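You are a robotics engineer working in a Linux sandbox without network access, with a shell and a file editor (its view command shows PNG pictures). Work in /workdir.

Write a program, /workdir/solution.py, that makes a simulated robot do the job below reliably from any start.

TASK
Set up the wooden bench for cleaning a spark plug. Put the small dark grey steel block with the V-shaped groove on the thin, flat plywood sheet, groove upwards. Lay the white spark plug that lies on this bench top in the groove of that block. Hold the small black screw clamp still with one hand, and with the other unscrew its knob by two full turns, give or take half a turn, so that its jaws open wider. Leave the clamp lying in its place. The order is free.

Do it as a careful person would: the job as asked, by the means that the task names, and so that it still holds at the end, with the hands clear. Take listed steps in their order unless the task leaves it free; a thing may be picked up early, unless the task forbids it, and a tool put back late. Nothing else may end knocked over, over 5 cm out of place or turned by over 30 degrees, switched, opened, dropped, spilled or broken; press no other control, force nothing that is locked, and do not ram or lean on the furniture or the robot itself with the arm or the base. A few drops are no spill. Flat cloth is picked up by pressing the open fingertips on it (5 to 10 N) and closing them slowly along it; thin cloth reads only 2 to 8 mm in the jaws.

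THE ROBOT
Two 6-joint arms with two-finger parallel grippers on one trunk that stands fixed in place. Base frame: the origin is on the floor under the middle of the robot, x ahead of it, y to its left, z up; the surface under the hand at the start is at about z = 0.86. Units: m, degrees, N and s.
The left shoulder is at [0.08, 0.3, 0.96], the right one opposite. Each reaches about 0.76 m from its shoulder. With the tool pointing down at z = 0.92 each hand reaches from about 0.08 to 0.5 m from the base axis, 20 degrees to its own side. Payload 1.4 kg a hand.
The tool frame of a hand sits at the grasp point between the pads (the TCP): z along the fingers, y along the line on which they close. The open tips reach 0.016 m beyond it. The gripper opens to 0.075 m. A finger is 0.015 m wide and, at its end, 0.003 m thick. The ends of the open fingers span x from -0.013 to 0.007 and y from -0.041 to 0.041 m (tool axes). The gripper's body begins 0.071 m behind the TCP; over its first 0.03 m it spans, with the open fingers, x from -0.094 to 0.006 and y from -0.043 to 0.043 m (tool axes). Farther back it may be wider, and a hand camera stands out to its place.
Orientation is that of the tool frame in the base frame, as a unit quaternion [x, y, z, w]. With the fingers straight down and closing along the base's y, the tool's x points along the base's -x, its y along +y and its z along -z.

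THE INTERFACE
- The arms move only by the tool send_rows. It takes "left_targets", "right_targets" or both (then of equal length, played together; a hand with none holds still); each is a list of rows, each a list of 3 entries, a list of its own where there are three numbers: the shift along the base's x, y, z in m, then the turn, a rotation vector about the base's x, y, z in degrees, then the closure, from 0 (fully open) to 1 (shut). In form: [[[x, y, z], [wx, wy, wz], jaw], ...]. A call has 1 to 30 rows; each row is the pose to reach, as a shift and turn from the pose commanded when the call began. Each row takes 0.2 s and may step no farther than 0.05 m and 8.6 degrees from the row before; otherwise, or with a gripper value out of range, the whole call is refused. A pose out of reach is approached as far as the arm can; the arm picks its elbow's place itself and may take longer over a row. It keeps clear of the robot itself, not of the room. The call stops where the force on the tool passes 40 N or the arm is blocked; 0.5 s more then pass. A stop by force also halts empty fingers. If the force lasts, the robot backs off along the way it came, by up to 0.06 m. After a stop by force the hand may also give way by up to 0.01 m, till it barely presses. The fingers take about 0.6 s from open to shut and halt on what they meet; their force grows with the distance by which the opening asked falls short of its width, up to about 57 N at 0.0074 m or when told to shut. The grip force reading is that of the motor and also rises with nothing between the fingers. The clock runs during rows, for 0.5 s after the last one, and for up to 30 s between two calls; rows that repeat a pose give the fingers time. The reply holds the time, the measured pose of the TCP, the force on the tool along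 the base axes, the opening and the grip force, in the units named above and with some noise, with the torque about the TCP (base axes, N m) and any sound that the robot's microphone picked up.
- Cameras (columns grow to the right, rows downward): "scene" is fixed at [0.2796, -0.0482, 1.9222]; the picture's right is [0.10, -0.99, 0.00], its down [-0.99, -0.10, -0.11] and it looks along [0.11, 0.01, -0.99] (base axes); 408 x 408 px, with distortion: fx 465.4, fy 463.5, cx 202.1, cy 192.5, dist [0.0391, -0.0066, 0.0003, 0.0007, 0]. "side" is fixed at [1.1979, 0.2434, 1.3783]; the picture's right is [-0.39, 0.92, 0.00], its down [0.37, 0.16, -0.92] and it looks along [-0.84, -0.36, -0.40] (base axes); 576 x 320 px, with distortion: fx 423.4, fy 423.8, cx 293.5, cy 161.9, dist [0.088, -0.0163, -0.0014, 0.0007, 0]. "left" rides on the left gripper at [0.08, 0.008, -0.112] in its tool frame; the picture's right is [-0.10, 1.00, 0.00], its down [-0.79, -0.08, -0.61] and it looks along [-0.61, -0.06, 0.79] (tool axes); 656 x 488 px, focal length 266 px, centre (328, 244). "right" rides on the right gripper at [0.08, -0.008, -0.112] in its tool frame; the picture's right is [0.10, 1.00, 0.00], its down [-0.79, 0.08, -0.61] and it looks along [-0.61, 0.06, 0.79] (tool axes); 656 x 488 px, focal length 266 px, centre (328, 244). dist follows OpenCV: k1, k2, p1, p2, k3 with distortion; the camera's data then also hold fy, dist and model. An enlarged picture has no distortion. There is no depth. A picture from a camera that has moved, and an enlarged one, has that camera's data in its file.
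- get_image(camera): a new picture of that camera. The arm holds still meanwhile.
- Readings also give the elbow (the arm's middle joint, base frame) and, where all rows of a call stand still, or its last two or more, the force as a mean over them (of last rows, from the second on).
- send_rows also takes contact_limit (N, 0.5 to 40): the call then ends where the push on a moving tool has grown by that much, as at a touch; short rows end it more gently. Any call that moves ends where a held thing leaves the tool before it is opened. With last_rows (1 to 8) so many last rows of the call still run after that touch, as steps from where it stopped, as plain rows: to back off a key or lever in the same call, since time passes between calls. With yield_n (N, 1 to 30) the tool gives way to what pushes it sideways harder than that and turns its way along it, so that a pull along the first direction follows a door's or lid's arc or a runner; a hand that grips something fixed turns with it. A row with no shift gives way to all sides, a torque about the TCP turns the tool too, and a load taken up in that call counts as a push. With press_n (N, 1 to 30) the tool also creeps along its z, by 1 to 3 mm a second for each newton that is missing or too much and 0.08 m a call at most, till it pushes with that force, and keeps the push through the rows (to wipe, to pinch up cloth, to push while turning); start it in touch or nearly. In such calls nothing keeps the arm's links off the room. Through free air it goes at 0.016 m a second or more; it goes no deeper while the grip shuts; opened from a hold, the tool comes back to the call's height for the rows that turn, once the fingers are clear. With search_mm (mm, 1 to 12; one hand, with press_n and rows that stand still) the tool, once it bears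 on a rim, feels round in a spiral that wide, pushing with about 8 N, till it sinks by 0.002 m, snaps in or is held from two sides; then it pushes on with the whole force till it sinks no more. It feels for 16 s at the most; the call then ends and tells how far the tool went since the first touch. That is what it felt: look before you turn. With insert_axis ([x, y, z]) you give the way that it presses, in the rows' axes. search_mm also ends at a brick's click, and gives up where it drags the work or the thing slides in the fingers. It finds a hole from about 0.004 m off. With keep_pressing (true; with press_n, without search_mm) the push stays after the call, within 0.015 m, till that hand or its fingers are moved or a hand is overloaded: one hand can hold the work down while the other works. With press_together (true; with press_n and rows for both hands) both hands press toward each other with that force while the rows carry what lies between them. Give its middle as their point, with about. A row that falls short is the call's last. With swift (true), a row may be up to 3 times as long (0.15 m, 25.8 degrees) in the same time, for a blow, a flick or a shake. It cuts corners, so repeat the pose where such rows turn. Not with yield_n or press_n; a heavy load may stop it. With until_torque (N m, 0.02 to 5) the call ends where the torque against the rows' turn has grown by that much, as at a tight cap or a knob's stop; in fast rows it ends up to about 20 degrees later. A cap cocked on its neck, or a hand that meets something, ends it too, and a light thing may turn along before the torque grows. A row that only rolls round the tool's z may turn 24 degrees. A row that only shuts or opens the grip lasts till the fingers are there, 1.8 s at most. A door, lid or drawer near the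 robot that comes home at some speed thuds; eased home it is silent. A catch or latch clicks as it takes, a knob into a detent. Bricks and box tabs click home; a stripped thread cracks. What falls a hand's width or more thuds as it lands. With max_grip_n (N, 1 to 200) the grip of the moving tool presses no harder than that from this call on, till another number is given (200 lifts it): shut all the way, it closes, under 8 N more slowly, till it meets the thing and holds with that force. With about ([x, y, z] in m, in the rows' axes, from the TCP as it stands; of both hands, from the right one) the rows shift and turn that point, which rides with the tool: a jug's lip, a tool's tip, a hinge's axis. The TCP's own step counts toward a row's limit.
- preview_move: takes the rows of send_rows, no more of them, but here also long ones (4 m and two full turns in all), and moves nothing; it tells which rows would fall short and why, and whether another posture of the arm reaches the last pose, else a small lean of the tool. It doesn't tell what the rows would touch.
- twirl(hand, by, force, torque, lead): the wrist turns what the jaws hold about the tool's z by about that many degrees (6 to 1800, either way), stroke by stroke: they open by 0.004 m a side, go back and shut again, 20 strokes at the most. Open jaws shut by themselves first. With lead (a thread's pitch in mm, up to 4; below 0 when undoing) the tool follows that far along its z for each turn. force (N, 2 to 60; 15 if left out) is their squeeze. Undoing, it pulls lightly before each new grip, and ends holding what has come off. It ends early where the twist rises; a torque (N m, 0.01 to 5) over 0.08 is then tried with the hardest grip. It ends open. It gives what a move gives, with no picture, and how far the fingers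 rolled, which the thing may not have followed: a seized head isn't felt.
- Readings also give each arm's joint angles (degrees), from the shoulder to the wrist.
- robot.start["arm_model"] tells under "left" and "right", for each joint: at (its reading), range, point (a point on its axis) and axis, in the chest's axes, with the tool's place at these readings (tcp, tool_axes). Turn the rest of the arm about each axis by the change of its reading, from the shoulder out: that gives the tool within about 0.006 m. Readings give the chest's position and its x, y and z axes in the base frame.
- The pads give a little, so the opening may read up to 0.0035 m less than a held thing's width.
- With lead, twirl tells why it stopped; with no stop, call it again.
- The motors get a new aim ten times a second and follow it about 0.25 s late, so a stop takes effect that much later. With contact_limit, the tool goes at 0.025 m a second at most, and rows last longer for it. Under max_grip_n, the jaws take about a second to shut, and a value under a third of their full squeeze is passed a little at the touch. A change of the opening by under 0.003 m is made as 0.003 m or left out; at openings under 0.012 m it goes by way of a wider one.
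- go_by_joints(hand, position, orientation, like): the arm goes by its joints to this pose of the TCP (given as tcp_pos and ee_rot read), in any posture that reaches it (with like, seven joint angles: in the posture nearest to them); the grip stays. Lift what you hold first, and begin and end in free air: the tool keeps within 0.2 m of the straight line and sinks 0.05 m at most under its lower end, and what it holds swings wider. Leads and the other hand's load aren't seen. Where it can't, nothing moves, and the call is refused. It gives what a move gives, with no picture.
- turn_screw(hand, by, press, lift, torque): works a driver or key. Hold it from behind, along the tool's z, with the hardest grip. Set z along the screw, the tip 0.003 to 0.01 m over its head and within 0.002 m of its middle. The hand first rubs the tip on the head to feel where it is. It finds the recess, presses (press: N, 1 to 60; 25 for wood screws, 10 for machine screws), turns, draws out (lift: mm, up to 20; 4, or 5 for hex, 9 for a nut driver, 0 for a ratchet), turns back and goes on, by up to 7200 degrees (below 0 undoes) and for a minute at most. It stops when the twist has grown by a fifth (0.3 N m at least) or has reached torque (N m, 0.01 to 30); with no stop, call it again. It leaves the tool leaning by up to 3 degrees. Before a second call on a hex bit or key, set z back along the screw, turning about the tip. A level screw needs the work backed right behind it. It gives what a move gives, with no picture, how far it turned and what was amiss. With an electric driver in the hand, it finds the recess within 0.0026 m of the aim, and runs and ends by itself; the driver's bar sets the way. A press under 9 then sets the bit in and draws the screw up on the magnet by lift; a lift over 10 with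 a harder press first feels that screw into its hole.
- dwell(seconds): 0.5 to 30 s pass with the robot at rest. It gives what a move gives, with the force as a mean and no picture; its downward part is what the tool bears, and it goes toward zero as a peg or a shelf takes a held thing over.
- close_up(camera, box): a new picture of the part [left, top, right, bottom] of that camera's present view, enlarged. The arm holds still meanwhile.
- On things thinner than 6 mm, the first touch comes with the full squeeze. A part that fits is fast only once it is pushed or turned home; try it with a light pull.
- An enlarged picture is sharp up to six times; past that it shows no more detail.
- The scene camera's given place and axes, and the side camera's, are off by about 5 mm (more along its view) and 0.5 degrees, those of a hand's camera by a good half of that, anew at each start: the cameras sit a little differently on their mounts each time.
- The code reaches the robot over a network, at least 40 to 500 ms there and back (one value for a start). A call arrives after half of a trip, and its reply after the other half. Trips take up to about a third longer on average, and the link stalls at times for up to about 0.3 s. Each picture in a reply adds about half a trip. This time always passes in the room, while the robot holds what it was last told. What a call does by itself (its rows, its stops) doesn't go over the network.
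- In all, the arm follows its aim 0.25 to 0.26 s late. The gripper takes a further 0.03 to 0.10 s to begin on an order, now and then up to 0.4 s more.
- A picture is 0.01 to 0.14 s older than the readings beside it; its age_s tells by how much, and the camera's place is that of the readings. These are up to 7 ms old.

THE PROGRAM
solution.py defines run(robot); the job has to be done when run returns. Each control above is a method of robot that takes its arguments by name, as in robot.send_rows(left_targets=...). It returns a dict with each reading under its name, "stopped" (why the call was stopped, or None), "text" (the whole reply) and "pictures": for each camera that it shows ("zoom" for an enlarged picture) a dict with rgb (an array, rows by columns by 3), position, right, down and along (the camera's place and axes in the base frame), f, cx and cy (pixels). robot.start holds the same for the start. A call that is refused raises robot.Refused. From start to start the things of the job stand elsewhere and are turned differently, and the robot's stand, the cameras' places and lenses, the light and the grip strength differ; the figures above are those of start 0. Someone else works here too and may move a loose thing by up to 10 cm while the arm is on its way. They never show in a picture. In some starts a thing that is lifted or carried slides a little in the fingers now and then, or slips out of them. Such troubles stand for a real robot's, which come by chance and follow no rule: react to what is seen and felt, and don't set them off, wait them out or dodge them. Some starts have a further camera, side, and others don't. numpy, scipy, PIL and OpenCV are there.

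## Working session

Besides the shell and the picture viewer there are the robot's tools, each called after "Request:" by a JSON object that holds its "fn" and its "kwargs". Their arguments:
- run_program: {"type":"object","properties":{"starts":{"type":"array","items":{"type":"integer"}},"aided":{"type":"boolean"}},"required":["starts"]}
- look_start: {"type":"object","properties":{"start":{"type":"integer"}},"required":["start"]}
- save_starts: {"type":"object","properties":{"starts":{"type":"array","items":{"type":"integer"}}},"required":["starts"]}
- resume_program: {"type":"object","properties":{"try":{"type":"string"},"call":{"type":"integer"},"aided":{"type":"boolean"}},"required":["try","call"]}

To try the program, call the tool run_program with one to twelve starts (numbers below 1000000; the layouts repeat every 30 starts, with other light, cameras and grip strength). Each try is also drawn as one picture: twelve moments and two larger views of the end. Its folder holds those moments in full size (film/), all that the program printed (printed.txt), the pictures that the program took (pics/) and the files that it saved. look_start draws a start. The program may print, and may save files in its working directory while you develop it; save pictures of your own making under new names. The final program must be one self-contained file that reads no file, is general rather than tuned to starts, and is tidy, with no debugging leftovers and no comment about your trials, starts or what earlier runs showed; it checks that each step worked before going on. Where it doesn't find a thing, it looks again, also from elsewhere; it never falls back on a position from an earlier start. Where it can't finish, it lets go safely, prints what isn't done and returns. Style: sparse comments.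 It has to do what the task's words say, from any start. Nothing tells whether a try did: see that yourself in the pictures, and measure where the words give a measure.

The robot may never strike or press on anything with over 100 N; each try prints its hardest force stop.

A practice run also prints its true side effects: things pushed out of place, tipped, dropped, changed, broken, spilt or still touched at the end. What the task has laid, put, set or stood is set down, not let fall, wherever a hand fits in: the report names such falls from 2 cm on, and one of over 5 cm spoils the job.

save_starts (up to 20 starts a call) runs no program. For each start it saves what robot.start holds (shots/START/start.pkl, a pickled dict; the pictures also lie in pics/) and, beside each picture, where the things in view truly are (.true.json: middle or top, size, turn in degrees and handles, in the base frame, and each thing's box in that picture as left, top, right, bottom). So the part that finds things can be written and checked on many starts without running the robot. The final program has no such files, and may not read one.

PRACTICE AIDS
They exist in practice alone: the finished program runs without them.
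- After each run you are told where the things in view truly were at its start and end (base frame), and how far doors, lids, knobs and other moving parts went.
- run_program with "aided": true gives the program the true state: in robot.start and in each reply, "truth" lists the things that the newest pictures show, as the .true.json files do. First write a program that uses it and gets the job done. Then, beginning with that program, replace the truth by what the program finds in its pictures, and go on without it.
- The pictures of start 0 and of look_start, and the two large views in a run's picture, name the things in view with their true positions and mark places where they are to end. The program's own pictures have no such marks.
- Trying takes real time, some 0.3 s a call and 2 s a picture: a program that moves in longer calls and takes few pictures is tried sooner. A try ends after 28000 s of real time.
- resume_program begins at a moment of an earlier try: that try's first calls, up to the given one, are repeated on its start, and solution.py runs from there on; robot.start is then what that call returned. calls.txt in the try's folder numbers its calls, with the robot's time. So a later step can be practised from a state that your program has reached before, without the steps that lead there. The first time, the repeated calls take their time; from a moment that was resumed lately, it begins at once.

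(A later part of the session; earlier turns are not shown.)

```bash
cd /workdir; ls; ls src runs; wc -l src/*.py; cat src/a_geom.py src/b_shapes.py
```

```text
cal.pkl
dev.py
exp_main.py
kin.py
lst.py
ortho.py
pics
rect.py
runs
sheet.py
shots
solution.py
src
start0
t1.py
t2.py
t3.py
t4.py
v
runs:
003_start0
004_start0
005_start13
005_start9
006_start9
007_start2
007_start6
007_start9

src:
a_geom.py
b_shapes.py
c_vision.py
d_chain.py
e_belief.py
f_room.py
   84 src/a_geom.py
  105 src/b_shapes.py
  182 src/c_vision.py
   68 src/d_chain.py
  134 src/e_belief.py
  114 src/f_room.py
  687 total
"""Set a bench up for cleaning a spark plug: V-block onto the plywood, plug into its groove,
and the screw clamp opened by two turns."""
import itertools

import cv2
import numpy as np
from scipy.spatial import ConvexHull
from scipy.spatial.transform import Rotation

MM = 0.001
UP = np.array([0.0, 0.0, 1.0])


class Failed(Exception):
    """A step could not be done."""


# ---------------------------------------------------------------- poses (4 x 4 matrices)

def unit(v):
    v = np.asarray(v, float)
    return v / np.maximum(np.linalg.norm(v, axis=-1, keepdims=True), 1e-12)


def pose(position=(0, 0, 0), rotation=None):
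    T = np.eye(4)
    T[:3, 3] = position
    if rotation is not None:
        T[:3, :3] = rotation
    return T


def turn(rotvec):
    return cv2.Rodrigues(np.asarray(rotvec, float))[0]


def rotvec(R):
    return Rotation.from_matrix(R[:3, :3]).as_rotvec()


def spin(axis, degrees):
    return pose(rotation=turn(np.eye(3)['xyz'.index(axis)] * np.radians(degrees)))


def shift(x=0.0, y=0.0, z=0.0):
    return pose((x, y, z))


def inverse(T):
    return pose(-T[:3, :3].T @ T[:3, 3], T[:3, :3].T)


def apply(T, points):
    return np.asarray(points) @ T[:3, :3].T + T[:3, 3]


def nudged(T, step):
    """T shifted by step[:3] and turned about its own origin by step[3:], both in the outer axes."""
    return pose(T[:3, 3] + step[:3], turn(step[3:]) @ T[:3, :3])


def difference(A, B):
    """The step that nudges B to A."""
    return np.r_[A[:3, 3] - B[:3, 3], rotvec(A[:3, :3] @ B[:3, :3].T)]


def distance(A, B):
    """Metres and degrees between two poses."""
    step = difference(A, B)
    return np.linalg.norm(step[:3]), np.degrees(np.linalg.norm(step[3:]))


def heading(T):
    return np.degrees(np.arctan2(T[1, 0], T[0, 0]))


def tilt(T):
    return np.degrees(np.arccos(np.clip(T[2, 2], -1, 1)))


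def skew(v):
    return np.array([[0, -v[2], v[1]], [v[2], 0, -v[0]], [-v[1], v[0], 0]])


# ---------------------------------------------------------------- shapes (drawn in mm)

DARK, WHITE, SHINY = range(3)


def bevelled_box(low, high, bevel, steps=1):
    low, high = np.array(low, float), np.array(high, float)
    ways = [w for w in itertools.product(range(steps + 1), repeat=3) if sum(w) == steps]
    return np.array([np.where(side, high - bevel, low + bevel) + (2 * np.array(side) - 1) * bevel * way
                     for side in itertools.product((0, 1), repeat=3) for way in unit(ways)])


def rod(profile, sides=16, y=0.0, phase=0.0):
    """Rings of (x, radius) round an axis along x."""
    angles = np.radians(phase) + np.arange(sides) * 2 * np.pi / sides
    return np.array([[x, y + r * np.cos(a), r * np.sin(a)] for x, r in profile for a in angles])


class Shape:
    """Convex parts (corners, tone, whether creases show) with points sampled along their edges."""

    def __init__(self, parts, spacing=2.0):
        self.hulls, rows = [], []
        for corners, tone, creased in parts:
            hull = ConvexHull(corners)
            faces = hull.equations
            self.hulls.append(np.unique(faces.round(5), axis=0) * [1, 1, 1, MM])
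            for i, neighbours in enumerate(hull.neighbors):
                for j in neighbours[neighbours > i]:
                    bend = faces[i, :3] @ faces[j, :3]
                    if bend > 0.9999:
                        continue
                    a, b = corners[np.intersect1d(hull.simplices[i], hull.simplices[j])]
                    count = max(1, round(np.linalg.norm(b - a) / spacing))
                    rows += [np.r_[(a + (b - a) * (k + 0.5) / count) * MM, unit(b - a), faces[i, :3],
                                   faces[j, :3], tone, creased and bend < 0.87] for k in range(count)]
        rows = np.array(rows)
        self.points, self.along, self.face_a, self.face_b = (rows[:, k:k + 3] for k in (0, 3, 6, 9))
        self.tone, self.creased = rows[:, 12].astype(int), rows[:, 13] > 0
        self.corners = np.vstack([part[0] for part in parts]) * MM

    def hit(self, eye, targets, reach=1.0):
        """Whether the rays from the eye meet the shape within reach times the way to the targets."""
        rays, met = targets - eye, np.zeros(len(targets), bool)
        for hull in self.hulls:
            gap, rate = hull[:, :3] @ eye + hull[:, 3], rays @ hull[:, :3].T
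            at = -gap / np.where(np.abs(rate) < 1e-12, 1e-12, rate)
            enter = np.where(rate < 0, at, 0).max(1)
            met |= enter < np.minimum(np.where(rate >= 0, at, np.inf).min(1), reach)
        return met

    def edges(self, eye):
        """The edge points seen from the eye: places, outward directions, tones, and which are outline."""
        sight = unit(eye - self.points)
        front_a, front_b = (self.face_a * sight).sum(1) > 0, (self.face_b * sight).sum(1) > 0
        rim = front_a != front_b
        keep = np.flatnonzero(rim | (front_a & self.creased))
        points, middle = self.points[keep], unit(self.face_a[keep] + self.face_b[keep])
        out = unit(np.cross(self.along[keep], sight[keep]))
        out *= np.where((out * middle).sum(1) < 0, -1, 1)[:, None]
        seen = ~self.hit(eye, points + 0.2 * MM * middle)
        outline = rim[keep] & ~self.hit(eye, points + 0.7 * MM * out, np.inf)
        return points[seen], out[seen], np.where(outline, self.tone[keep], SHINY)[seen], outline[seen]


BENCH_Z = 0.86
SHEET_SIZE = np.array([285, 205, 6]) * MM
BLOCK_SIZE = np.array([50, 22, 26]) * MM
STAND_SIZE = np.array([160, 75, 75]) * MM
SCREW_Y, KNOB_END, PITCH = 27 * MM, -83 * MM, 3 * MM

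# The block and the sheet have their origin in the middle of the foot; the groove runs along x.
BLOCK = Shape([(bevelled_box((-25, -11, 0), (25, 11, 15), 0.7), DARK, True)] +
              [(np.array([[x, s * y, z] for x in (-25, 25) for y, z in ((0, 15), (11, 15), (11, 26))]), DARK, True)
               for s in (-1, 1)], 1.5)
SHEET = Shape([(bevelled_box((-142.5, -102.5, 0), (142.5, 102.5, 6), 0.3), SHINY, False)], 6)
# The plug has its origin in the middle of the hexagon; x points to the terminal.
PLUG = Shape([(rod([(-26, 6.2), (-8.5, 6.2)]), DARK, False),
              (rod([(-8.5, 9.2), (-7.5, 10.4), (7.5, 10.4), (8.5, 9.2)], 6), SHINY, True),
              (rod([(8.5, 5.7), (41.5, 5.6)]), WHITE, False),
              (rod([(41.5, 2.5), (48.5, 2.5)]), SHINY, False)], 1.5)
# The clamp has its origin in the middle of the frame; the knob is at -x.
FRAME = Shape([(bevelled_box((-55, -37, -9), (55, -21, 9), 2.8), DARK, True),
               (bevelled_box((-55, -21, -9), (-39, 37, 9), 2.8), DARK, True),
               (bevelled_box((41, -21, -9), (55, 37, 9), 2.8), DARK, True),
               (rod([(-58, 4.2), (3, 4.2)], y=27), DARK, False)])
SCREW = Shape([(rod([(-83, 7.6), (-82, 8.5), (-60, 8.5), (-59, 7.6)], y=27), DARK, False),
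               (rod([(14.5, 7), (15.5, 8), (19.5, 8), (20.5, 7)], y=27), SHINY, False)], 1.0)
STAND = Shape([(bevelled_box((-80, -37.5, 0), (80, 37.5, 75), 8, 4), WHITE, False)], 4)

# A finger's cross-sections in the tool's axes: z, least x, greatest x, thickness.
FINGER = np.array([(16, -4, 4, 2), (14, -6.8, 5.8, 2.7), (5, -12.5, 6, 4.4), (-7, -20.5, 6, 6.3), (-20, -29.5, 6, 9),
                   (-38, -43, 6.5, 14), (-55, -70, 6.5, 22), (-56, -90, 6.5, 22), (-71, -90, 6.5, 22)])


def finger_parts(width, count=len(FINGER) - 1, grown=0.0):
    return [np.array([[x, side * (width / MM / 2 + y), z + grown * (z > 15)] for z, least, most, thick in FINGER[k:k + 2]
                      for x in (least - grown, most + grown) for y in (-grown, thick + grown)])
            for side in (-1, 1) for k in range(count)]


FINGER_TIPS = Shape([(part, DARK, False) for part in finger_parts(0.075, 4)], 1.0)
HAND_BODY = [bevelled_box((-96, -48, -102), (9, 48, -69), 1), bevelled_box((-98, -32, -215), (-12, 32, -100), 8)]
```

```bash
cd /workdir; cat src/c_vision.py src/d_chain.py
```

```text
# ---------------------------------------------------------------- pictures

CONTRAST = {DARK: np.array([0.6, 0.4, 0.0], np.float32), WHITE: np.array([0.0, -0.3, -0.7], np.float32)}


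class View:
    """A picture without distortion, and its camera's pose (x right, y down, z along)."""

    def __init__(self, picture, camera=None):
        self.f, self.centre = picture['f'], np.array([picture['cx'], picture['cy']])
        self.rgb = picture['rgb']
        if 'dist' in picture:
            lens = np.array([[self.f, 0, self.centre[0]], [0, picture['fy'], self.centre[1]], [0, 0, 1]])
            ideal = lens.copy()
            ideal[1, 1] = self.f
            self.rgb = cv2.undistort(self.rgb, lens, np.asarray(picture['dist'], float), None, ideal)
        axes = np.array([picture['right'], picture['down'], picture['along']]).T
        self.pose = pose(picture['position'], Rotation.from_matrix(axes).as_matrix())
        self.size = np.array(self.rgb.shape[1::-1])
        self.level = np.log(self.rgb.astype(np.float32) + 25)
        self.covered = np.zeros(self.rgb.shape[:2], np.uint8)
        self.camera, self.screens, self.cache = camera, [], {}

    def pixels(self, points):
        """Pixels of points that are given in the camera's axes."""
        return self.centre - 0.5 + self.f * points[..., :2] / np.maximum(points[..., 2:], 1e-3)

    def levelled(self, camera, middle, radius, grain):
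        """What the camera at that pose shows round a point, redrawn as if it looked straight down."""
        eye, count = camera[:3, 3], int(radius / grain)
        steps = (np.arange(2 * count) + 0.5 - count) * grain
        across, down = np.meshgrid(steps, steps)
        points = apply(inverse(camera), middle + np.stack([across, -down, 0 * down], -1))
        at = self.pixels(points).astype(np.float32)
        rgb = cv2.remap(self.rgb, at[..., 0], at[..., 1], cv2.INTER_LINEAR, borderMode=cv2.BORDER_REPLICATE)
        view = View(dict(rgb=rgb, f=(eye[2] - middle[2]) / grain, position=eye,
                         cx=count + (eye[0] - middle[0]) / grain, cy=count - (eye[1] - middle[1]) / grain,
                         right=(1, 0, 0), down=(0, -1, 0), along=(0, 0, -1)))
        view.covered[~(self.shows(at.reshape(-1, 2)).reshape(across.shape) & (points[..., 2] > 0.02))] = 1
        return view

    def cover(self, corners):
        """Mark what a convex body (camera's axes) hides."""
        corners = corners[corners[:, 2] > 0.015]
        if len(corners) >= 3:
            at = np.clip(self.pixels(corners), -20000, 20000).round().astype(np.int32)
            cv2.fillConvexPoly(self.covered, cv2.convexHull(at), 1)

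    def shows(self, pixels, margin=3):
        inside = ((pixels >= margin) & (pixels < self.size - 1 - margin)).all(-1)
        u, v = np.clip(pixels, 0, self.size - 1).astype(int).T
        return inside & (self.covered[v, u] == 0)

    def slopes(self, blur):
        if blur not in self.cache:
            smooth = cv2.GaussianBlur(self.level, (0, 0), blur)
            self.cache[blur] = [cv2.Sobel(smooth, -1, 1 - k, k, scale=blur * 2.5 / 8) for k in (0, 1)]
        return self.cache[blur]

    def edges(self, shape, T):
        """A shape's edge points at T (camera's axes): points, pixels, normals, tones, outline, unscreened."""
        points, out, tone, outline = shape.edges(inverse(T)[:3, 3])
        points, out = apply(T, points), out @ T[:3, :3].T
        free = points[:, 2] > 0.02
        for other, place in self.screens:
            back = inverse(place)
            free &= ~other.hit(back[:3, 3], apply(back, points), 1 - 2 * MM / max(T[2, 3], 0.05))
        at = self.pixels(points)
        return points, at, unit(self.pixels(points + 0.1 * MM * out) - at), tone, outline, free


def edge_strength(across, along, tone):
    """0 to 1: how much the slopes across and along an edge look like the rim of a part with that tone."""
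    size = np.sqrt((across ** 2).mean(-1))
    clean = size ** 2 / (size ** 2 + 3 * (along ** 2).mean(-1) + 1e-8)
    if tone != SHINY:
        size = np.maximum(across @ CONTRAST[tone], 0)
    return clean * size / (size + 0.1)


def profiles(view, at, normals, tones, steps, blur):
    """Edge strength and plain contrast at the given steps along each normal."""
    where = (at[:, None] + normals[:, None] * steps[:, None]).astype(np.float32)
    du, dv = (cv2.remap(s, where[..., 0], where[..., 1], cv2.INTER_LINEAR) for s in view.slopes(blur))
    nu, nv = normals[:, None, :1], normals[:, None, 1:]
    across, along = du * nu + dv * nv, du * nv - dv * nu
    strength = np.zeros(across.shape[:2])
    for tone in np.unique(tones):
        strength[tones == tone] = edge_strength(across[tones == tone], along[tones == tone], tone)
    return strength, np.sqrt((across ** 2).sum(-1))


def agreement(view, shape, T):
    """How well the picture shows the shape's outline at T (0 to 1), and the share of it that is in sight."""
    points, at, normals, tones, outline, free = view.edges(shape, T)
    use = view.shows(at) & outline & free
    if use.sum() < 10:
        return 0.0, 0.0
    pixel = view.f * MM / points[use, 2].mean()
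    blur = 1.0 if pixel < 3 else 1.5
    steps = np.linspace(-1, 1, 5) * max(0.8, 0.4 * pixel)
    strength = profiles(view, at[use], normals[use], tones[use], steps, blur)[0].max(1)
    return strength.mean(), use.sum() / outline.sum()


def fit(view, shape, T, prior, spread, reaches=(3, 2, 1.3, 0.9, 0.6, 0.6)):
    """Refine T (camera's axes) so that the edges meet the picture's, searching the given mm each side.

    prior and spread are the expected pose and its covariance. Returns the pose and its covariance."""
    stiffness = np.linalg.inv(spread)
    known = stiffness
    for reach in reaches:
        points, at, normals, tones, outline, free = view.edges(shape, T)
        use = view.shows(at) & free
        if use.sum() < 10:
            break
        points, at, normals, tones, outline = (a[use] for a in (points, at, normals, tones, outline))
        pixel = view.f * MM / points[:, 2].mean()
        width = max(reach * pixel, 1.2)
        steps = np.linspace(-1.6, 1.6, 25) * width
        blur = 1.0 if width < 6 else 1.5 if width < 12 else 2.5
        strength, contrast = profiles(view, at, normals, tones, steps, blur)
        before, here, after = contrast[:, :-2], contrast[:, 1:-1], contrast[:, 2:]
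        merit = strength[:, 1:-1] * ((here >= before) & (here > after))
        places = steps[1:-1] + (steps[1] - steps[0]) * np.clip(
            0.5 * (before - after) / np.minimum(before - 2 * here + after, -1e-9), -0.5, 0.5)
        lever = np.c_[normals, -(normals * points[:, :2]).sum(1) / points[:, 2]] * view.f / points[:, 2:]
        rate = np.c_[lever, np.cross(points - T[:3, 3], lever)]
        error = max(0.25 * width, 0.3 * pixel, 0.5)
        step, pull = np.zeros(6), stiffness @ difference(prior, T)
        for soft in (0.8, 0.6, 0.45):
            votes = merit ** 2 * np.exp(-0.5 * ((places - (rate @ step)[:, None]) / (soft * width)) ** 2)
            total = votes.sum(1)
            aim = (votes * places).sum(1) / (total + 1e-9)
            weight = total / (total + 0.1) * np.where(outline, 1, 0.4) * min(1, 60 / len(at)) / error ** 2
            known = stiffness + rate.T @ (weight[:, None] * rate)
            step = np.linalg.solve(known, pull + rate.T @ (weight * aim))
        T = nudged(T, step)
    return T, np.linalg.inv(known)


def search(view, shape, guesses, radius, count, grain=1.0):
    """Slide the outlines of the guessed poses (camera's axes) over the picture, by radius pixels at most.

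    Returns the best as (score, guess, pixel shift). grain is the mm that a cell of the search spans."""
    cell = max(1.0, view.f * grain * MM / max(guesses[0][2, 3], 0.05))
    size = np.round(view.size / cell).astype(int)
    scale = size / view.size
    small = cv2.GaussianBlur(cv2.resize(view.level, tuple(size), interpolation=cv2.INTER_AREA), (0, 0), 0.7)
    du, dv = (cv2.Sobel(small, -1, 1 - k, k, scale=0.3) for k in (0, 1))
    hidden = cv2.resize(view.covered, tuple(size), interpolation=cv2.INTER_NEAREST) > 0
    span = int(min(radius / cell, size.max())) + 1
    maps, found = {}, []

    def strength(tone, way):
        if (tone, way) not in maps:
            nu, nv = np.float32(np.cos(way * np.pi / 12)), np.float32(np.sin(way * np.pi / 12))
            plain = edge_strength(du * nu + dv * nv, du * nv - dv * nu, tone)
            wide = 0.5 * (plain + cv2.dilate(plain, np.ones((3, 3), np.uint8)))
            wide = np.where(hidden, 0.2, wide - 0.7 * cv2.blur(plain, (15, 15))).astype(np.float32)
            maps[tone, way] = np.pad(wide, 2 * span, constant_values=0.15)
        return maps[tone, way]

    for guess in guesses:
        _, at, normals, tones, outline, free = view.edges(shape, guess)
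        cells = np.round((at + 0.5) * scale - 0.5).astype(int) + span
        use = np.flatnonzero(outline & free & ((cells >= 0) & (cells < size + 2 * span)).all(1))
        if len(use) < 10:
            continue
        use = use[np.linspace(0, len(use) - 1, min(len(use), 120)).astype(int)]
        ways = np.round(np.arctan2(normals[:, 1], normals[:, 0]) * 12 / np.pi).astype(int) % 24
        score = np.zeros((2 * span + 1, 2 * span + 1), np.float32)
        for k in use:
            u, v = cells[k]
            score += strength(tones[k], ways[k])[v:v + 2 * span + 1, u:u + 2 * span + 1]
        for _ in range(2):
            v, u = np.unravel_index(score.argmax(), score.shape)
            found.append((score[v, u] / len(use), guess, (np.array([u, v]) - span) / scale))
            score[max(0, v - 6):v + 7, max(0, u - 6):u + 7] = -np.inf
    return sorted(found, key=lambda f: -f[0])[:count]


# ---------------------------------------------------------------- kinematics

class Chain:
    """An arm's six joints; the methods take and give batches."""

    def __init__(self, start, hand):
        model, chest = start['arm_model'][hand], np.array(start['chest position'])
        self.real = [k for k, axis in enumerate(model['axis']) if np.linalg.norm(axis) > 0.5]
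        self.zero = np.radians(model['at'])[self.real]
        self.axes = unit(np.array(model['axis'])[self.real])
        self.points = np.array(model['point'])[self.real] + chest
        self.low, self.high = np.radians(model['range'])[self.real].T
        self.tool = pose(model['tcp'] + chest, Rotation.from_matrix(np.transpose(model['tool_axes'])).as_matrix())
        self.skews = [skew(axis) for axis in self.axes]

    def forward(self, q):
        """Tool poses, joint places and joint axes."""
        q = np.atleast_2d(q) - self.zero
        R, t = np.tile(np.eye(3), (len(q), 1, 1)), np.zeros((len(q), 3))
        points, axes = [], []
        for angle, point, axis, K in zip(q.T, self.points, self.axes, self.skews):
            points.append(R @ point + t)
            axes.append(R @ axis)
            R = R @ (np.eye(3) + np.sin(angle)[:, None, None] * K + (1 - np.cos(angle))[:, None, None] * (K @ K))
            t = points[-1] - R @ point
        T = np.tile(np.eye(4), (len(q), 1, 1))
        T[:, :3, :3], T[:, :3, 3] = R, t
        return T @ self.tool, np.stack(points, 1), np.stack(axes, 1)

    def pose(self, q):
        return self.forward(q)[0][0]

    def solve(self, targets, seed=None, margin=0.0, offset=0.0):
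        """Joint angles for the tool poses, and which of them are reached with the margin to every limit."""
        targets = np.reshape(targets, (-1, 4, 4))
        if seed is None:
            seed = self.guess(targets)
        q = np.broadcast_to(seed, (len(targets), 6)).copy()
        todo = np.arange(len(q))
        for _ in range(30):
            T, points, axes = self.forward(q[todo])
            twist = Rotation.from_matrix(targets[todo, :3, :3] @ T[:, :3, :3].transpose(0, 2, 1)).as_rotvec()
            miss = np.c_[targets[todo, :3, 3] - T[:, :3, 3], 0.2 * twist]
            far = np.linalg.norm(miss, axis=1) > 2e-5
            J = np.concatenate([np.cross(axes, T[:, None, :3, 3] - points), 0.2 * axes], 2)[far]
            todo = todo[far]
            if not len(todo):
                break
            step = np.linalg.solve(J @ J.transpose(0, 2, 1) + 2e-5 * np.eye(6), J @ miss[far, :, None])[..., 0]
            step *= np.minimum(1, 0.5 / np.abs(step).max(1, keepdims=True))
            q[todo] = np.clip(q[todo] + step, self.low + offset + margin, self.high + offset - margin)
        reached = np.ones(len(q), bool)
        reached[todo] = False
        return q, reached

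    def guess(self, targets):
        """Seeds with the elbow up and the shoulder turned towards the wrist."""
        wrist = apply(inverse(self.tool), self.points[5]) * [1, 1, 0] + [0, 0, -0.2]
        away = targets[:, :3, :3] @ wrist + targets[:, :3, 3] - self.points[0]
        q = np.tile(np.radians([0, 30, 80, 40, 90, 0]), (len(targets), 1))
        q[:, 0] = np.arctan2(away[:, 1], away[:, 0]) * self.axes[0, 2]
        T = self.forward(q)[0]
        local = T[:, :3, :3].transpose(0, 2, 1) @ targets[:, :3, :3]
        roll = np.arctan2(local[:, 1, 0] - local[:, 0, 1], local[:, 0, 0] + local[:, 1, 1])
        q[:, 5] = np.clip(roll * np.sign(self.axes[5] @ self.tool[:3, 2]), -1.9, 1.9)
        return q
```

```bash
cd /workdir; cat src/e_belief.py src/f_room.py dev.py sheet.py; cat exp_main.py
```

```text
# ---------------------------------------------------------------- what is believed

HANDS = ('left', 'right')
MOUNTS = {hand: pose((0.08, 0.008 * side, -0.112),
                     Rotation.from_euler('ZX', [90 + 5.6 * side, -37.75], degrees=True).as_matrix())
          for hand, side in zip(HANDS, (1, -1))}
SHAPES = dict(block=BLOCK, sheet=SHEET, plug=PLUG, clamp=FRAME, screw=SCREW, stand=STAND)


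def spread(mm, degrees):
    return np.r_[np.broadcast_to(mm, 3) * MM, np.radians(np.broadcast_to(degrees, 3))]


PLAY = spread(0.8, 0.25)
LYING = spread((6, 6, 0.4), (0.3, 0.3, 6))


class Belief:
    """A Kalman filter over the errors of the cameras and arms and the poses of the things.

    A thing's pose is kept in the axes of its parent: the room (None), a hand or another thing."""

    def __init__(self, chains):
        self.chains, self.anchors, self.parents = chains, {}, {}
        spreads = {camera: spread(7, 0.6) for camera in ('scene', 'side')}
        for hand in HANDS:
            spreads[hand, 'joints'] = np.radians([0.8, 0.8, 0.8, 3, 2.5, 2.5])
            spreads[hand, 'base'] = spread(12, 0.5)
            spreads[hand, 'mount'] = spread(3.5, 0.3)
            spreads[hand, 'play'] = PLAY
        spreads.update({name: np.zeros(6) for name in SHAPES})
        self.slots = {key: slice(6 * k, 6 * k + 6) for k, key in enumerate(spreads)}
        self.x = np.zeros(6 * len(spreads))
        self.P = np.diag(np.concatenate(list(spreads.values())) ** 2)
        self.q = {hand: chains[hand].zero for hand in HANDS}
        self.last_look = dict(self.q)

    def __getitem__(self, key):
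        return self.x[self.slots[key]]

    def __contains__(self, name):
        return name in self.anchors

    def base(self, hand):
        pivot = shift(0.45, 0, 0.9)
        return nudged(pivot, self[hand, 'base']) @ inverse(pivot)

    def tool(self, hand):
        """Where the hand truly is."""
        return nudged(self.base(hand) @ self.chains[hand].pose(self.q[hand] + self[hand, 'joints']), self[hand, 'play'])

    def bodies(self, hand, q):
        """True tool poses and joint places for a batch of joint readings."""
        T, points, _ = self.chains[hand].forward(q + self[hand, 'joints'])
        T = self.base(hand) @ T
        T[:, :3, 3] += self[hand, 'play'][:3]
        T[:, :3, :3] = turn(self[hand, 'play'][3:]) @ T[:, :3, :3]
        return T, apply(self.base(hand), points)

    def solve(self, hand, targets, seed=None, margin=np.radians(6)):
        """The joint readings at which the hand truly is at the targets, and which are reached."""
        T, errors = np.array(targets).reshape(-1, 4, 4), self[hand, 'joints']
        T[:, :3, 3] -= self[hand, 'play'][:3]
        T[:, :3, :3] = turn(-self[hand, 'play'][3:]) @ T[:, :3, :3]
        q, reached = self.chains[hand].solve(inverse(self.base(hand)) @ T, None if seed is None else seed + errors,
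                                             margin, errors)
        return q - errors, reached

    def place(self, name):
        """The pose of a thing or a hand in the room."""
        if name is None:
            return np.eye(4)
        if name in HANDS:
            return self.tool(name)
        return self.place(self.parents[name]) @ self.local(name)

    def local(self, name):
        return nudged(self.anchors[name], self[name])

    def camera(self, view):
        if view.camera in HANDS:
            return self.tool(view.camera) @ nudged(MOUNTS[view.camera], self[view.camera, 'mount'])
        return nudged(view.pose, self[view.camera])

    def put(self, name, T, sigma, parent=None):
        """Start anew with a thing, at a pose in its parent's axes."""
        slot = self.slots[name]
        self.anchors[name], self.parents[name] = T, parent
        self.x[slot] = self.P[slot] = self.P[:, slot] = 0
        self.P[slot, slot] = np.diag(sigma ** 2)

    def forget(self, name):
        self.anchors.pop(name, None)

    def loosen(self, name, sigma):
        slot = self.slots[name]
        self.P[slot, slot] += np.diag(sigma ** 2)

    def note_look(self, hand):
        """The play in the joints changes as the arm moves."""
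        keep = np.exp(-np.abs(self.q[hand] - self.last_look[hand]).max() / np.radians(25))
        slot = self.slots[hand, 'play']
        self.x[slot] *= keep
        self.P[slot] *= keep
        self.P[:, slot] *= keep
        self.loosen((hand, 'play'), PLAY * np.sqrt(1 - keep ** 2))
        self.last_look[hand] = self.q[hand]

    def expect(self, view, name):
        """A thing's or a hand's pose in the view's axes, its slopes over the state, and its covariance."""
        def seen():
            return inverse(self.camera(view)) @ self.place(name)

        T, slopes = seen(), np.zeros((6, len(self.x)))
        keys, link = [view.camera, (view.camera, 'mount')], name
        while link in self.parents:
            keys, link = keys + [link], self.parents[link]
        keys += [(hand, part) for hand in {view.camera, link} for part in ('joints', 'base', 'play')]
        for slot in (self.slots[key] for key in keys if key in self.slots):
            for k in range(slot.start, slot.stop):
                self.x[k] += 1e-5
                slopes[:, k] = difference(seen(), T) / 1e-5
                self.x[k] -= 1e-5
        return T, slopes, slopes @ self.P @ slopes.T + np.diag(spread(0.15, 0.08) ** 2)

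    def learn(self, expected, T, covariance):
        """Take in a fit that began from what expect gave."""
        prior, slopes, before = expected
        gain = self.P @ slopes.T @ np.linalg.inv(before)
        self.x += gain @ difference(T, prior)
        self.P -= gain @ (before - covariance) @ gain.T
        self.P = (self.P + self.P.T) / 2


# ---------------------------------------------------------------- keeping clear

# Balls that fill a finger (z, the x of each, offset from the pad, radius) and the rest of a hand, in mm.
FINGER_BALLS = np.array([(x, y, z, r) for z, xs, y, r in (
    (14, (-4, 4), 1.5, 2), (5, (-9, 3), 2, 3), (-7, (-17, 2), 3, 4), (-20, (-25, -12, 1), 4, 5),
    (-34, (-34, -17, -1), 6, 7), (-48, (-48, -25, -3), 9, 10), (-63, (-80, -55, -30, -5), 11, 12)) for x in xs])
HAND_BALLS = np.array([(x, y, -85, 18) for x in (-78, -44, -10) for y in (-30, 0, 30)] +
                      [(-44, 0, -118, 32), (-44, 0, -150, 32), (-44, 0, -185, 36), (-80, 0, -108, 20),
                       (15, 0, -122, 12), (48, 0, -122, 12), (84, 0, -119, 24)])
TIPS = 6


def hand_balls(width):
    """Centres and radii in the tool's axes; the fingertips' come first."""
    fingers = [(x, side * (width / MM / 2 + y), z, r) for x, y, z, r in FINGER_BALLS for side in (-1, 1)]
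    balls = np.vstack([fingers, HAND_BALLS]) * MM
    return balls[:, :3], balls[:, 3]


def arm_balls(belief, hand, q, width):
    """Centres (a batch) and radii of the balls that fill a hand and its arm."""
    T, joints = belief.bodies(hand, np.atleast_2d(q))
    centres, radii = hand_balls(width)
    centres = centres @ T[:, :3, :3].transpose(0, 2, 1) + T[:, None, :3, 3]
    links = [joints[:, a] + (joints[:, a + 1] - joints[:, a]) * s
             for a, steps in ((1, (0.3, 0.65)), (2, (0, 0.2, 0.4, 0.6, 0.8)), (3, (0, 1))) for s in steps]
    return np.concatenate([centres, np.stack(links, 1)], 1), np.r_[radii, [0.045] * len(links)]


def box_round(T, corners):
    low, high = corners.min(0), corners.max(0)
    return T @ pose((low + high) / 2), (high - low) / 2


def box_distance(box, points):
    T, half = box
    out = np.abs(apply(inverse(T), points)) - half
    return np.linalg.norm(np.maximum(out, 0), axis=-1) + np.minimum(out.max(-1), 0)


class Room:
    """The obstacles for one hand, as they are believed to stand now."""

    def __init__(self, belief, hand, without=(), other=None):
        """other: joint readings and opening of the other arm, if it is to be minded."""
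        self.belief, self.hand = belief, hand
        self.boxes = [box_round(belief.place(name), shape.corners) for name, shape in SHAPES.items()
                      if name in belief and name not in without and belief.parents[name] not in HANDS]
        # Tall tools stand along the back of the bench and lean over it; the robot's own shelf is behind.
        back = belief.place('stand')[0, 3] if 'stand' in belief else 0.5
        for low, high in (((back + 0.08, -1, 0.8), (2, 1, 1.1)), ((back + 0.04, -1, 0.99), (2, 0.2, 1.1)),
                          ((-0.2, -0.45, 0.7), (0.19, 0.45, 0.9))):
            self.boxes.append(box_round(np.eye(4), np.array([low, high])))
        self.other = None
        if other is not None:
            centres, radii = arm_balls(belief, HANDS[hand == 'left'], *other)
            self.other = centres[0], radii

    def distances(self, centres, radii):
        gaps = centres[..., 2] - BENCH_Z
        for box in self.boxes:
            gaps = np.minimum(gaps, box_distance(box, centres))
        if self.other is not None:
            others, sizes = self.other
            squares = (centres ** 2).sum(-1)[..., None] - 2 * centres @ others.T + (others ** 2).sum(-1)
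            gaps = np.minimum(gaps, (np.sqrt(np.maximum(squares, 0)) - sizes).min(-1))
        return gaps - radii

    def clearance(self, q, width, tips=0.0):
        """The least gap between the arm and anything else; the fingertips' gap counts as larger by tips."""
        gaps = self.distances(*arm_balls(self.belief, self.hand, q, width))
        gaps[:, :2 * TIPS] += tips
        gaps[:, 2 * TIPS:2 * TIPS + 6] += tips / 2
        return gaps.min(1)

    def route(self, start, goal, width):
        """Joint waypoints from start to goal through free air (two random trees that meet)."""
        ends = np.array([start, goal])
        tight = np.minimum(self.clearance(ends, width) - 3 * MM, 25 * MM)

        def free(a, b):
            q = np.linspace(a, b, 2 + int(np.abs(b - a).max() / 0.03))
            need = np.minimum((tight + 0.08 * np.abs(q[:, None] - ends).max(2)).min(1), 25 * MM)
            return (self.clearance(q, width) > need).all()

        random, chain = np.random.default_rng(0), self.belief.chains[self.hand]
        low = np.maximum(ends.min(0) - 0.6, chain.low + 0.1)
        high = np.minimum(ends.max(0) + 0.6, chain.high - 0.1)
        trees = [[[start]], [[goal]]]
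        for count in range(800):
            grown, facing = trees[count % 2], trees[1 - count % 2]
            aim = random.uniform(low, high)
            branch = min(grown, key=lambda path: np.linalg.norm(path[-1] - aim))
            if count:
                node = branch[-1] + unit(aim - branch[-1]) * random.uniform(0.1, 0.7)
                node = np.clip(node, np.minimum(low, branch[-1]), np.maximum(high, branch[-1]))
                if not free(branch[-1], node):
                    continue
                branch = branch + [node]
                grown.append(branch)
            meeting = min(facing, key=lambda path: np.linalg.norm(path[-1] - branch[-1]))
            if free(branch[-1], meeting[-1]):
                path = (branch + meeting[::-1])[::1 - 2 * (count % 2)]
                break
        else:
            raise Failed(f'the {self.hand} arm finds no free way')
        for _ in range(60 if len(path) > 2 else 0):
            i, j = np.sort(random.choice(len(path) - 1, 2, replace=False))
            a, b = (path[k] + (path[k + 1] - path[k]) * random.uniform() for k in (i, j))
            if free(a, b):
                path = path[:i + 1] + [a, b] + path[j + 1:]


import glob,pickle,json,sys,time
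for f in sorted(glob.glob('/workdir/src/[a-y]_*.py')): exec(compile(open(f).read(),f,'exec'))
from sheet import sheet
np.set_printoptions(suppress=True,linewidth=200,precision=4)
def draw(view,items,up=1):
    im=cv2.resize(view.rgb,None,fx=up,fy=up,interpolation=cv2.INTER_CUBIC).copy()
    for shape,T in items:
        p,at,n,t,o,fr=view.edges(shape,T);k=fr&view.shows(at);at=at[k];o=o[k]
        for (u,v),oo in zip((at+.5)*up-.5,o):
            if abs(u)<5000 and abs(v)<5000: cv2.circle(im,(int(u*8),int(v*8)),7,(0,255,0) if oo else (0,160,255),-1,cv2.LINE_AA,3)
    return im
def truth_poses(things):
    T={t['name']:t for t in things};o={}
    def P(n,z,dy=0): 
        c=T[n]['centre'];return shift(c[0],c[1],z)@spin('z',T[n]['yaw']+dy)
    if 'vee block' in T:o['block']=P('vee block',T['vee block']['centre'][2]-.013,90)
    if 'plywood backing board' in T:o['sheet']=P('plywood backing board',.86)
    if 'spark plug' in T:o['plug']=P('spark plug',T['spark plug']['centre'][2])@shift(-.0075)
    if 'small screw clamp' in T:o['clamp']=P('small screw clamp',.944,180)
    if 'salt block' in T:o['stand']=P('salt block',.86,90)
    return o
def load_start(s):
    st=pickle.load(open(f'shots/{s}/start.pkl','rb'));th=[]
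    for f in glob.glob(f'shots/{s}/pics/*.true.json'): th+=json.load(open(f))['things']
    return st,truth_poses(th)
def true_belief(s):
    st,P=load_start(s);B=Belief({h:Chain(st,h) for h in HANDS})
    for n,T in P.items(): B.put(n,T,LYING)
    B.put('screw',np.eye(4),LYING,'clamp')
    return st,P,B
import sys,cv2,numpy as np
def sheet(ims,out,cols=3,h=420):
    ims=[cv2.resize(i,(int(i.shape[1]*h/i.shape[0]),h),interpolation=cv2.INTER_AREA if i.shape[0]>h else cv2.INTER_CUBIC) for i in ims]
    rows=[np.hstack(ims[i:i+cols]) for i in range(0,len(ims),cols)]
    W=max(r.shape[1] for r in rows)
    cv2.imwrite(out,np.vstack([np.pad(r,((0,0),(0,W-r.shape[1]),(0,0))) for r in rows])[...,::-1])
if __name__=='__main__':
    sheet([cv2.imread(f)[...,::-1] for f in sys.argv[4:]],sys.argv[1],int(sys.argv[2]),int(sys.argv[3]))
def run(robot):
    np.set_printoptions(suppress=True,linewidth=200,precision=2)
    out=open('log.txt','w')
    def P(*a): print(*a,file=out,flush=True)
    def rd(r,h): return pose(r[h+'_tcp_pos'],Rotation.from_quat(r[h+'_ee_rot']).as_matrix())
    H=('left','right');C={h:Chain(robot.start,h) for h in H};Q={h:C[h].zero.copy() for h in H}
    def mv(q,n):
        q=np.radians(q);kw={}
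        for h in H:
            T0=C[h].pose(Q[h]);rows=[]
            for k in range(1,n+1):
                d=difference(C[h].pose(Q[h]+(q-Q[h])*k/n),T0);rows.append([list(d[:3]),list(np.degrees(d[3:])),0])
            kw[h+'_targets']=rows;Q[h]=q
        r=robot.send_rows(**kw)
        return np.array([np.degrees(q-C[h].solve(rd(r,h),q)[0][0]) for h in H])
    mv([0,22,80,68,90,0],4)
    for q in ([0,15,85,50,90,0],[15,35,70,5,80,40],[0,40,50,20,100,-50]):
        q=np.array(q,float);mv(q,25);L=[]
        for s in (3,-3,3,-3,-1,1,3,1,-1): L.append(mv(q+s,3))
        for k,h in enumerate(H):
            P(h[0],'b',(L[2][k]-L[3][k])/2,'slow',(L[6][k]-L[8][k])/2,'centre',(L[2][k]+L[3][k])/2)
```

```bash
cd /workdir; python sheet.py v/s0.png 2 560 start0/pics/000_scene.png start0/pics/000_side.png start0/pics/000_left.png start0/pics/000_right.png; ls runs/007_start2 runs/006_start9 runs/006_start9/pics; cat t4.py; cat runs/007_start2/log.txt; cat runs/007_start2/calls.txt | head
```

```text
runs/006_start9:
calls.txt
film
film.png
log.txt
pics
printed.txt
solution.py

runs/006_start9/pics:
000_left.json
000_left.png
000_right.json
000_right.png
000_scene.json
000_scene.png
000_side.json
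000_side.png
002_left.json
002_left.png
005_left.json
005_left.png
009_left.json
009_left.png

runs/007_start2:
calls.txt
film
film.png
log.txt
pics
printed.txt
solution.py
exec(open('dev.py').read())
def hold(C,s,phi,side): 
    z=np.array([np.cos(np.radians(phi)),np.sin(np.radians(phi)),0]);y=UP*side
    return C@pose(np.array([s,-.026,0])-z*.016,np.c_[np.cross(y,z),y,z])
def knob(C,al,roll):
    return C@shift(-.075,.027)@spin('x',roll)@shift(0,0,-.004)@spin('y',90+al)@shift(-.005,0,-.015)
for s in (0,26,15,1,3,12,2,16):
    st,P,B=true_belief(s);C=P['clamp'];res=[]
    for al in (20,25,30,35):
      for r0,r1 in ((-30,30),):
        K=[knob(C,al,r) for r in np.linspace(r0,r1,5)]
        ql,ok=B.solve('left',K)
        if not ok.all(): continue
        cl=Room(B,'left',without=('clamp','screw','stand')).clearance(ql,.028).min()
        for side in (1,-1):
          for phi in (50,60,70,80,90):
            for x in (-.02,0,.02,.035):
                q,ok=B.solve('right',hold(C,x,phi,side))
                if not ok[0]: continue
                cr=Room(B,'right',without=('clamp','screw')).clearance(q,.036,1)[0]
                cm=Room(B,'left',without=SHAPES,other=(q,.018)).clearance(ql,.028,1).min()
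                res.append((round(min(cl,cr,cm)*1000,1),round(cl*1000),round(cr*1000),round(cm*1000),al,side,phi,x,np.degrees(q[0]).round(),np.degrees(ql[0]).round(),np.degrees(ql[-1]).round()))
    res.sort(key=lambda r:-r[0]-r[3]*.05)
    print(s,C[:2,3],len(res))
    for sd in(1,-1):
        for r in [r for r in res if r[5]==sd][:2]: print('   ',*r)
l b [0.27 0.46 0.5  0.25 0.26 0.35] slow [0.27 0.74 0.24 0.57 0.5  0.35] centre [-0.08  0.12 -0.28  0.1   0.02 -0.09]
r b [0.21 0.55 0.31 0.42 0.23 0.34] slow [0.19 0.63 0.52 0.31 0.29 0.27] centre [-0.02 -0.22  0.21 -0.23 -0.02  0.15]
l b [0.17 0.66 0.35 0.32 0.35 0.27] slow [0.36 0.93 0.12 0.66 0.52 0.28] centre [ 0.03 -0.01 -0.06 -0.04  0.1  -0.06]
r b [0.14 0.55 0.51 0.09 0.4  0.36] slow [0.25 0.85 0.43 0.62 0.48 0.36] centre [-0.07  0.08 -0.2   0.04 -0.16  0.02]
l b [ 0.14  0.5   0.65 -0.1   0.32  0.16] slow [0.22 0.81 0.53 0.25 0.26 0.33] centre [-0.02  0.27 -0.97  0.46  0.13 -0.11]
r b [ 0.15  0.25  1.03 -0.01  0.35  0.43] slow [ 0.22  1.05 -0.05  0.41  0.32  0.3 ] centre [-0.02 -0.08 -0.04  0.21 -0.07  0.07]
1 1.7 s send_rows
2 7.6 s send_rows
3 9.0 s send_rows
4 10.5 s send_rows
5 11.9 s send_rows
6 13.4 s send_rows
7 14.8 s send_rows
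8 16.3 s send_rows
9 17.7 s send_rows
10 19.2 s send_rows
```

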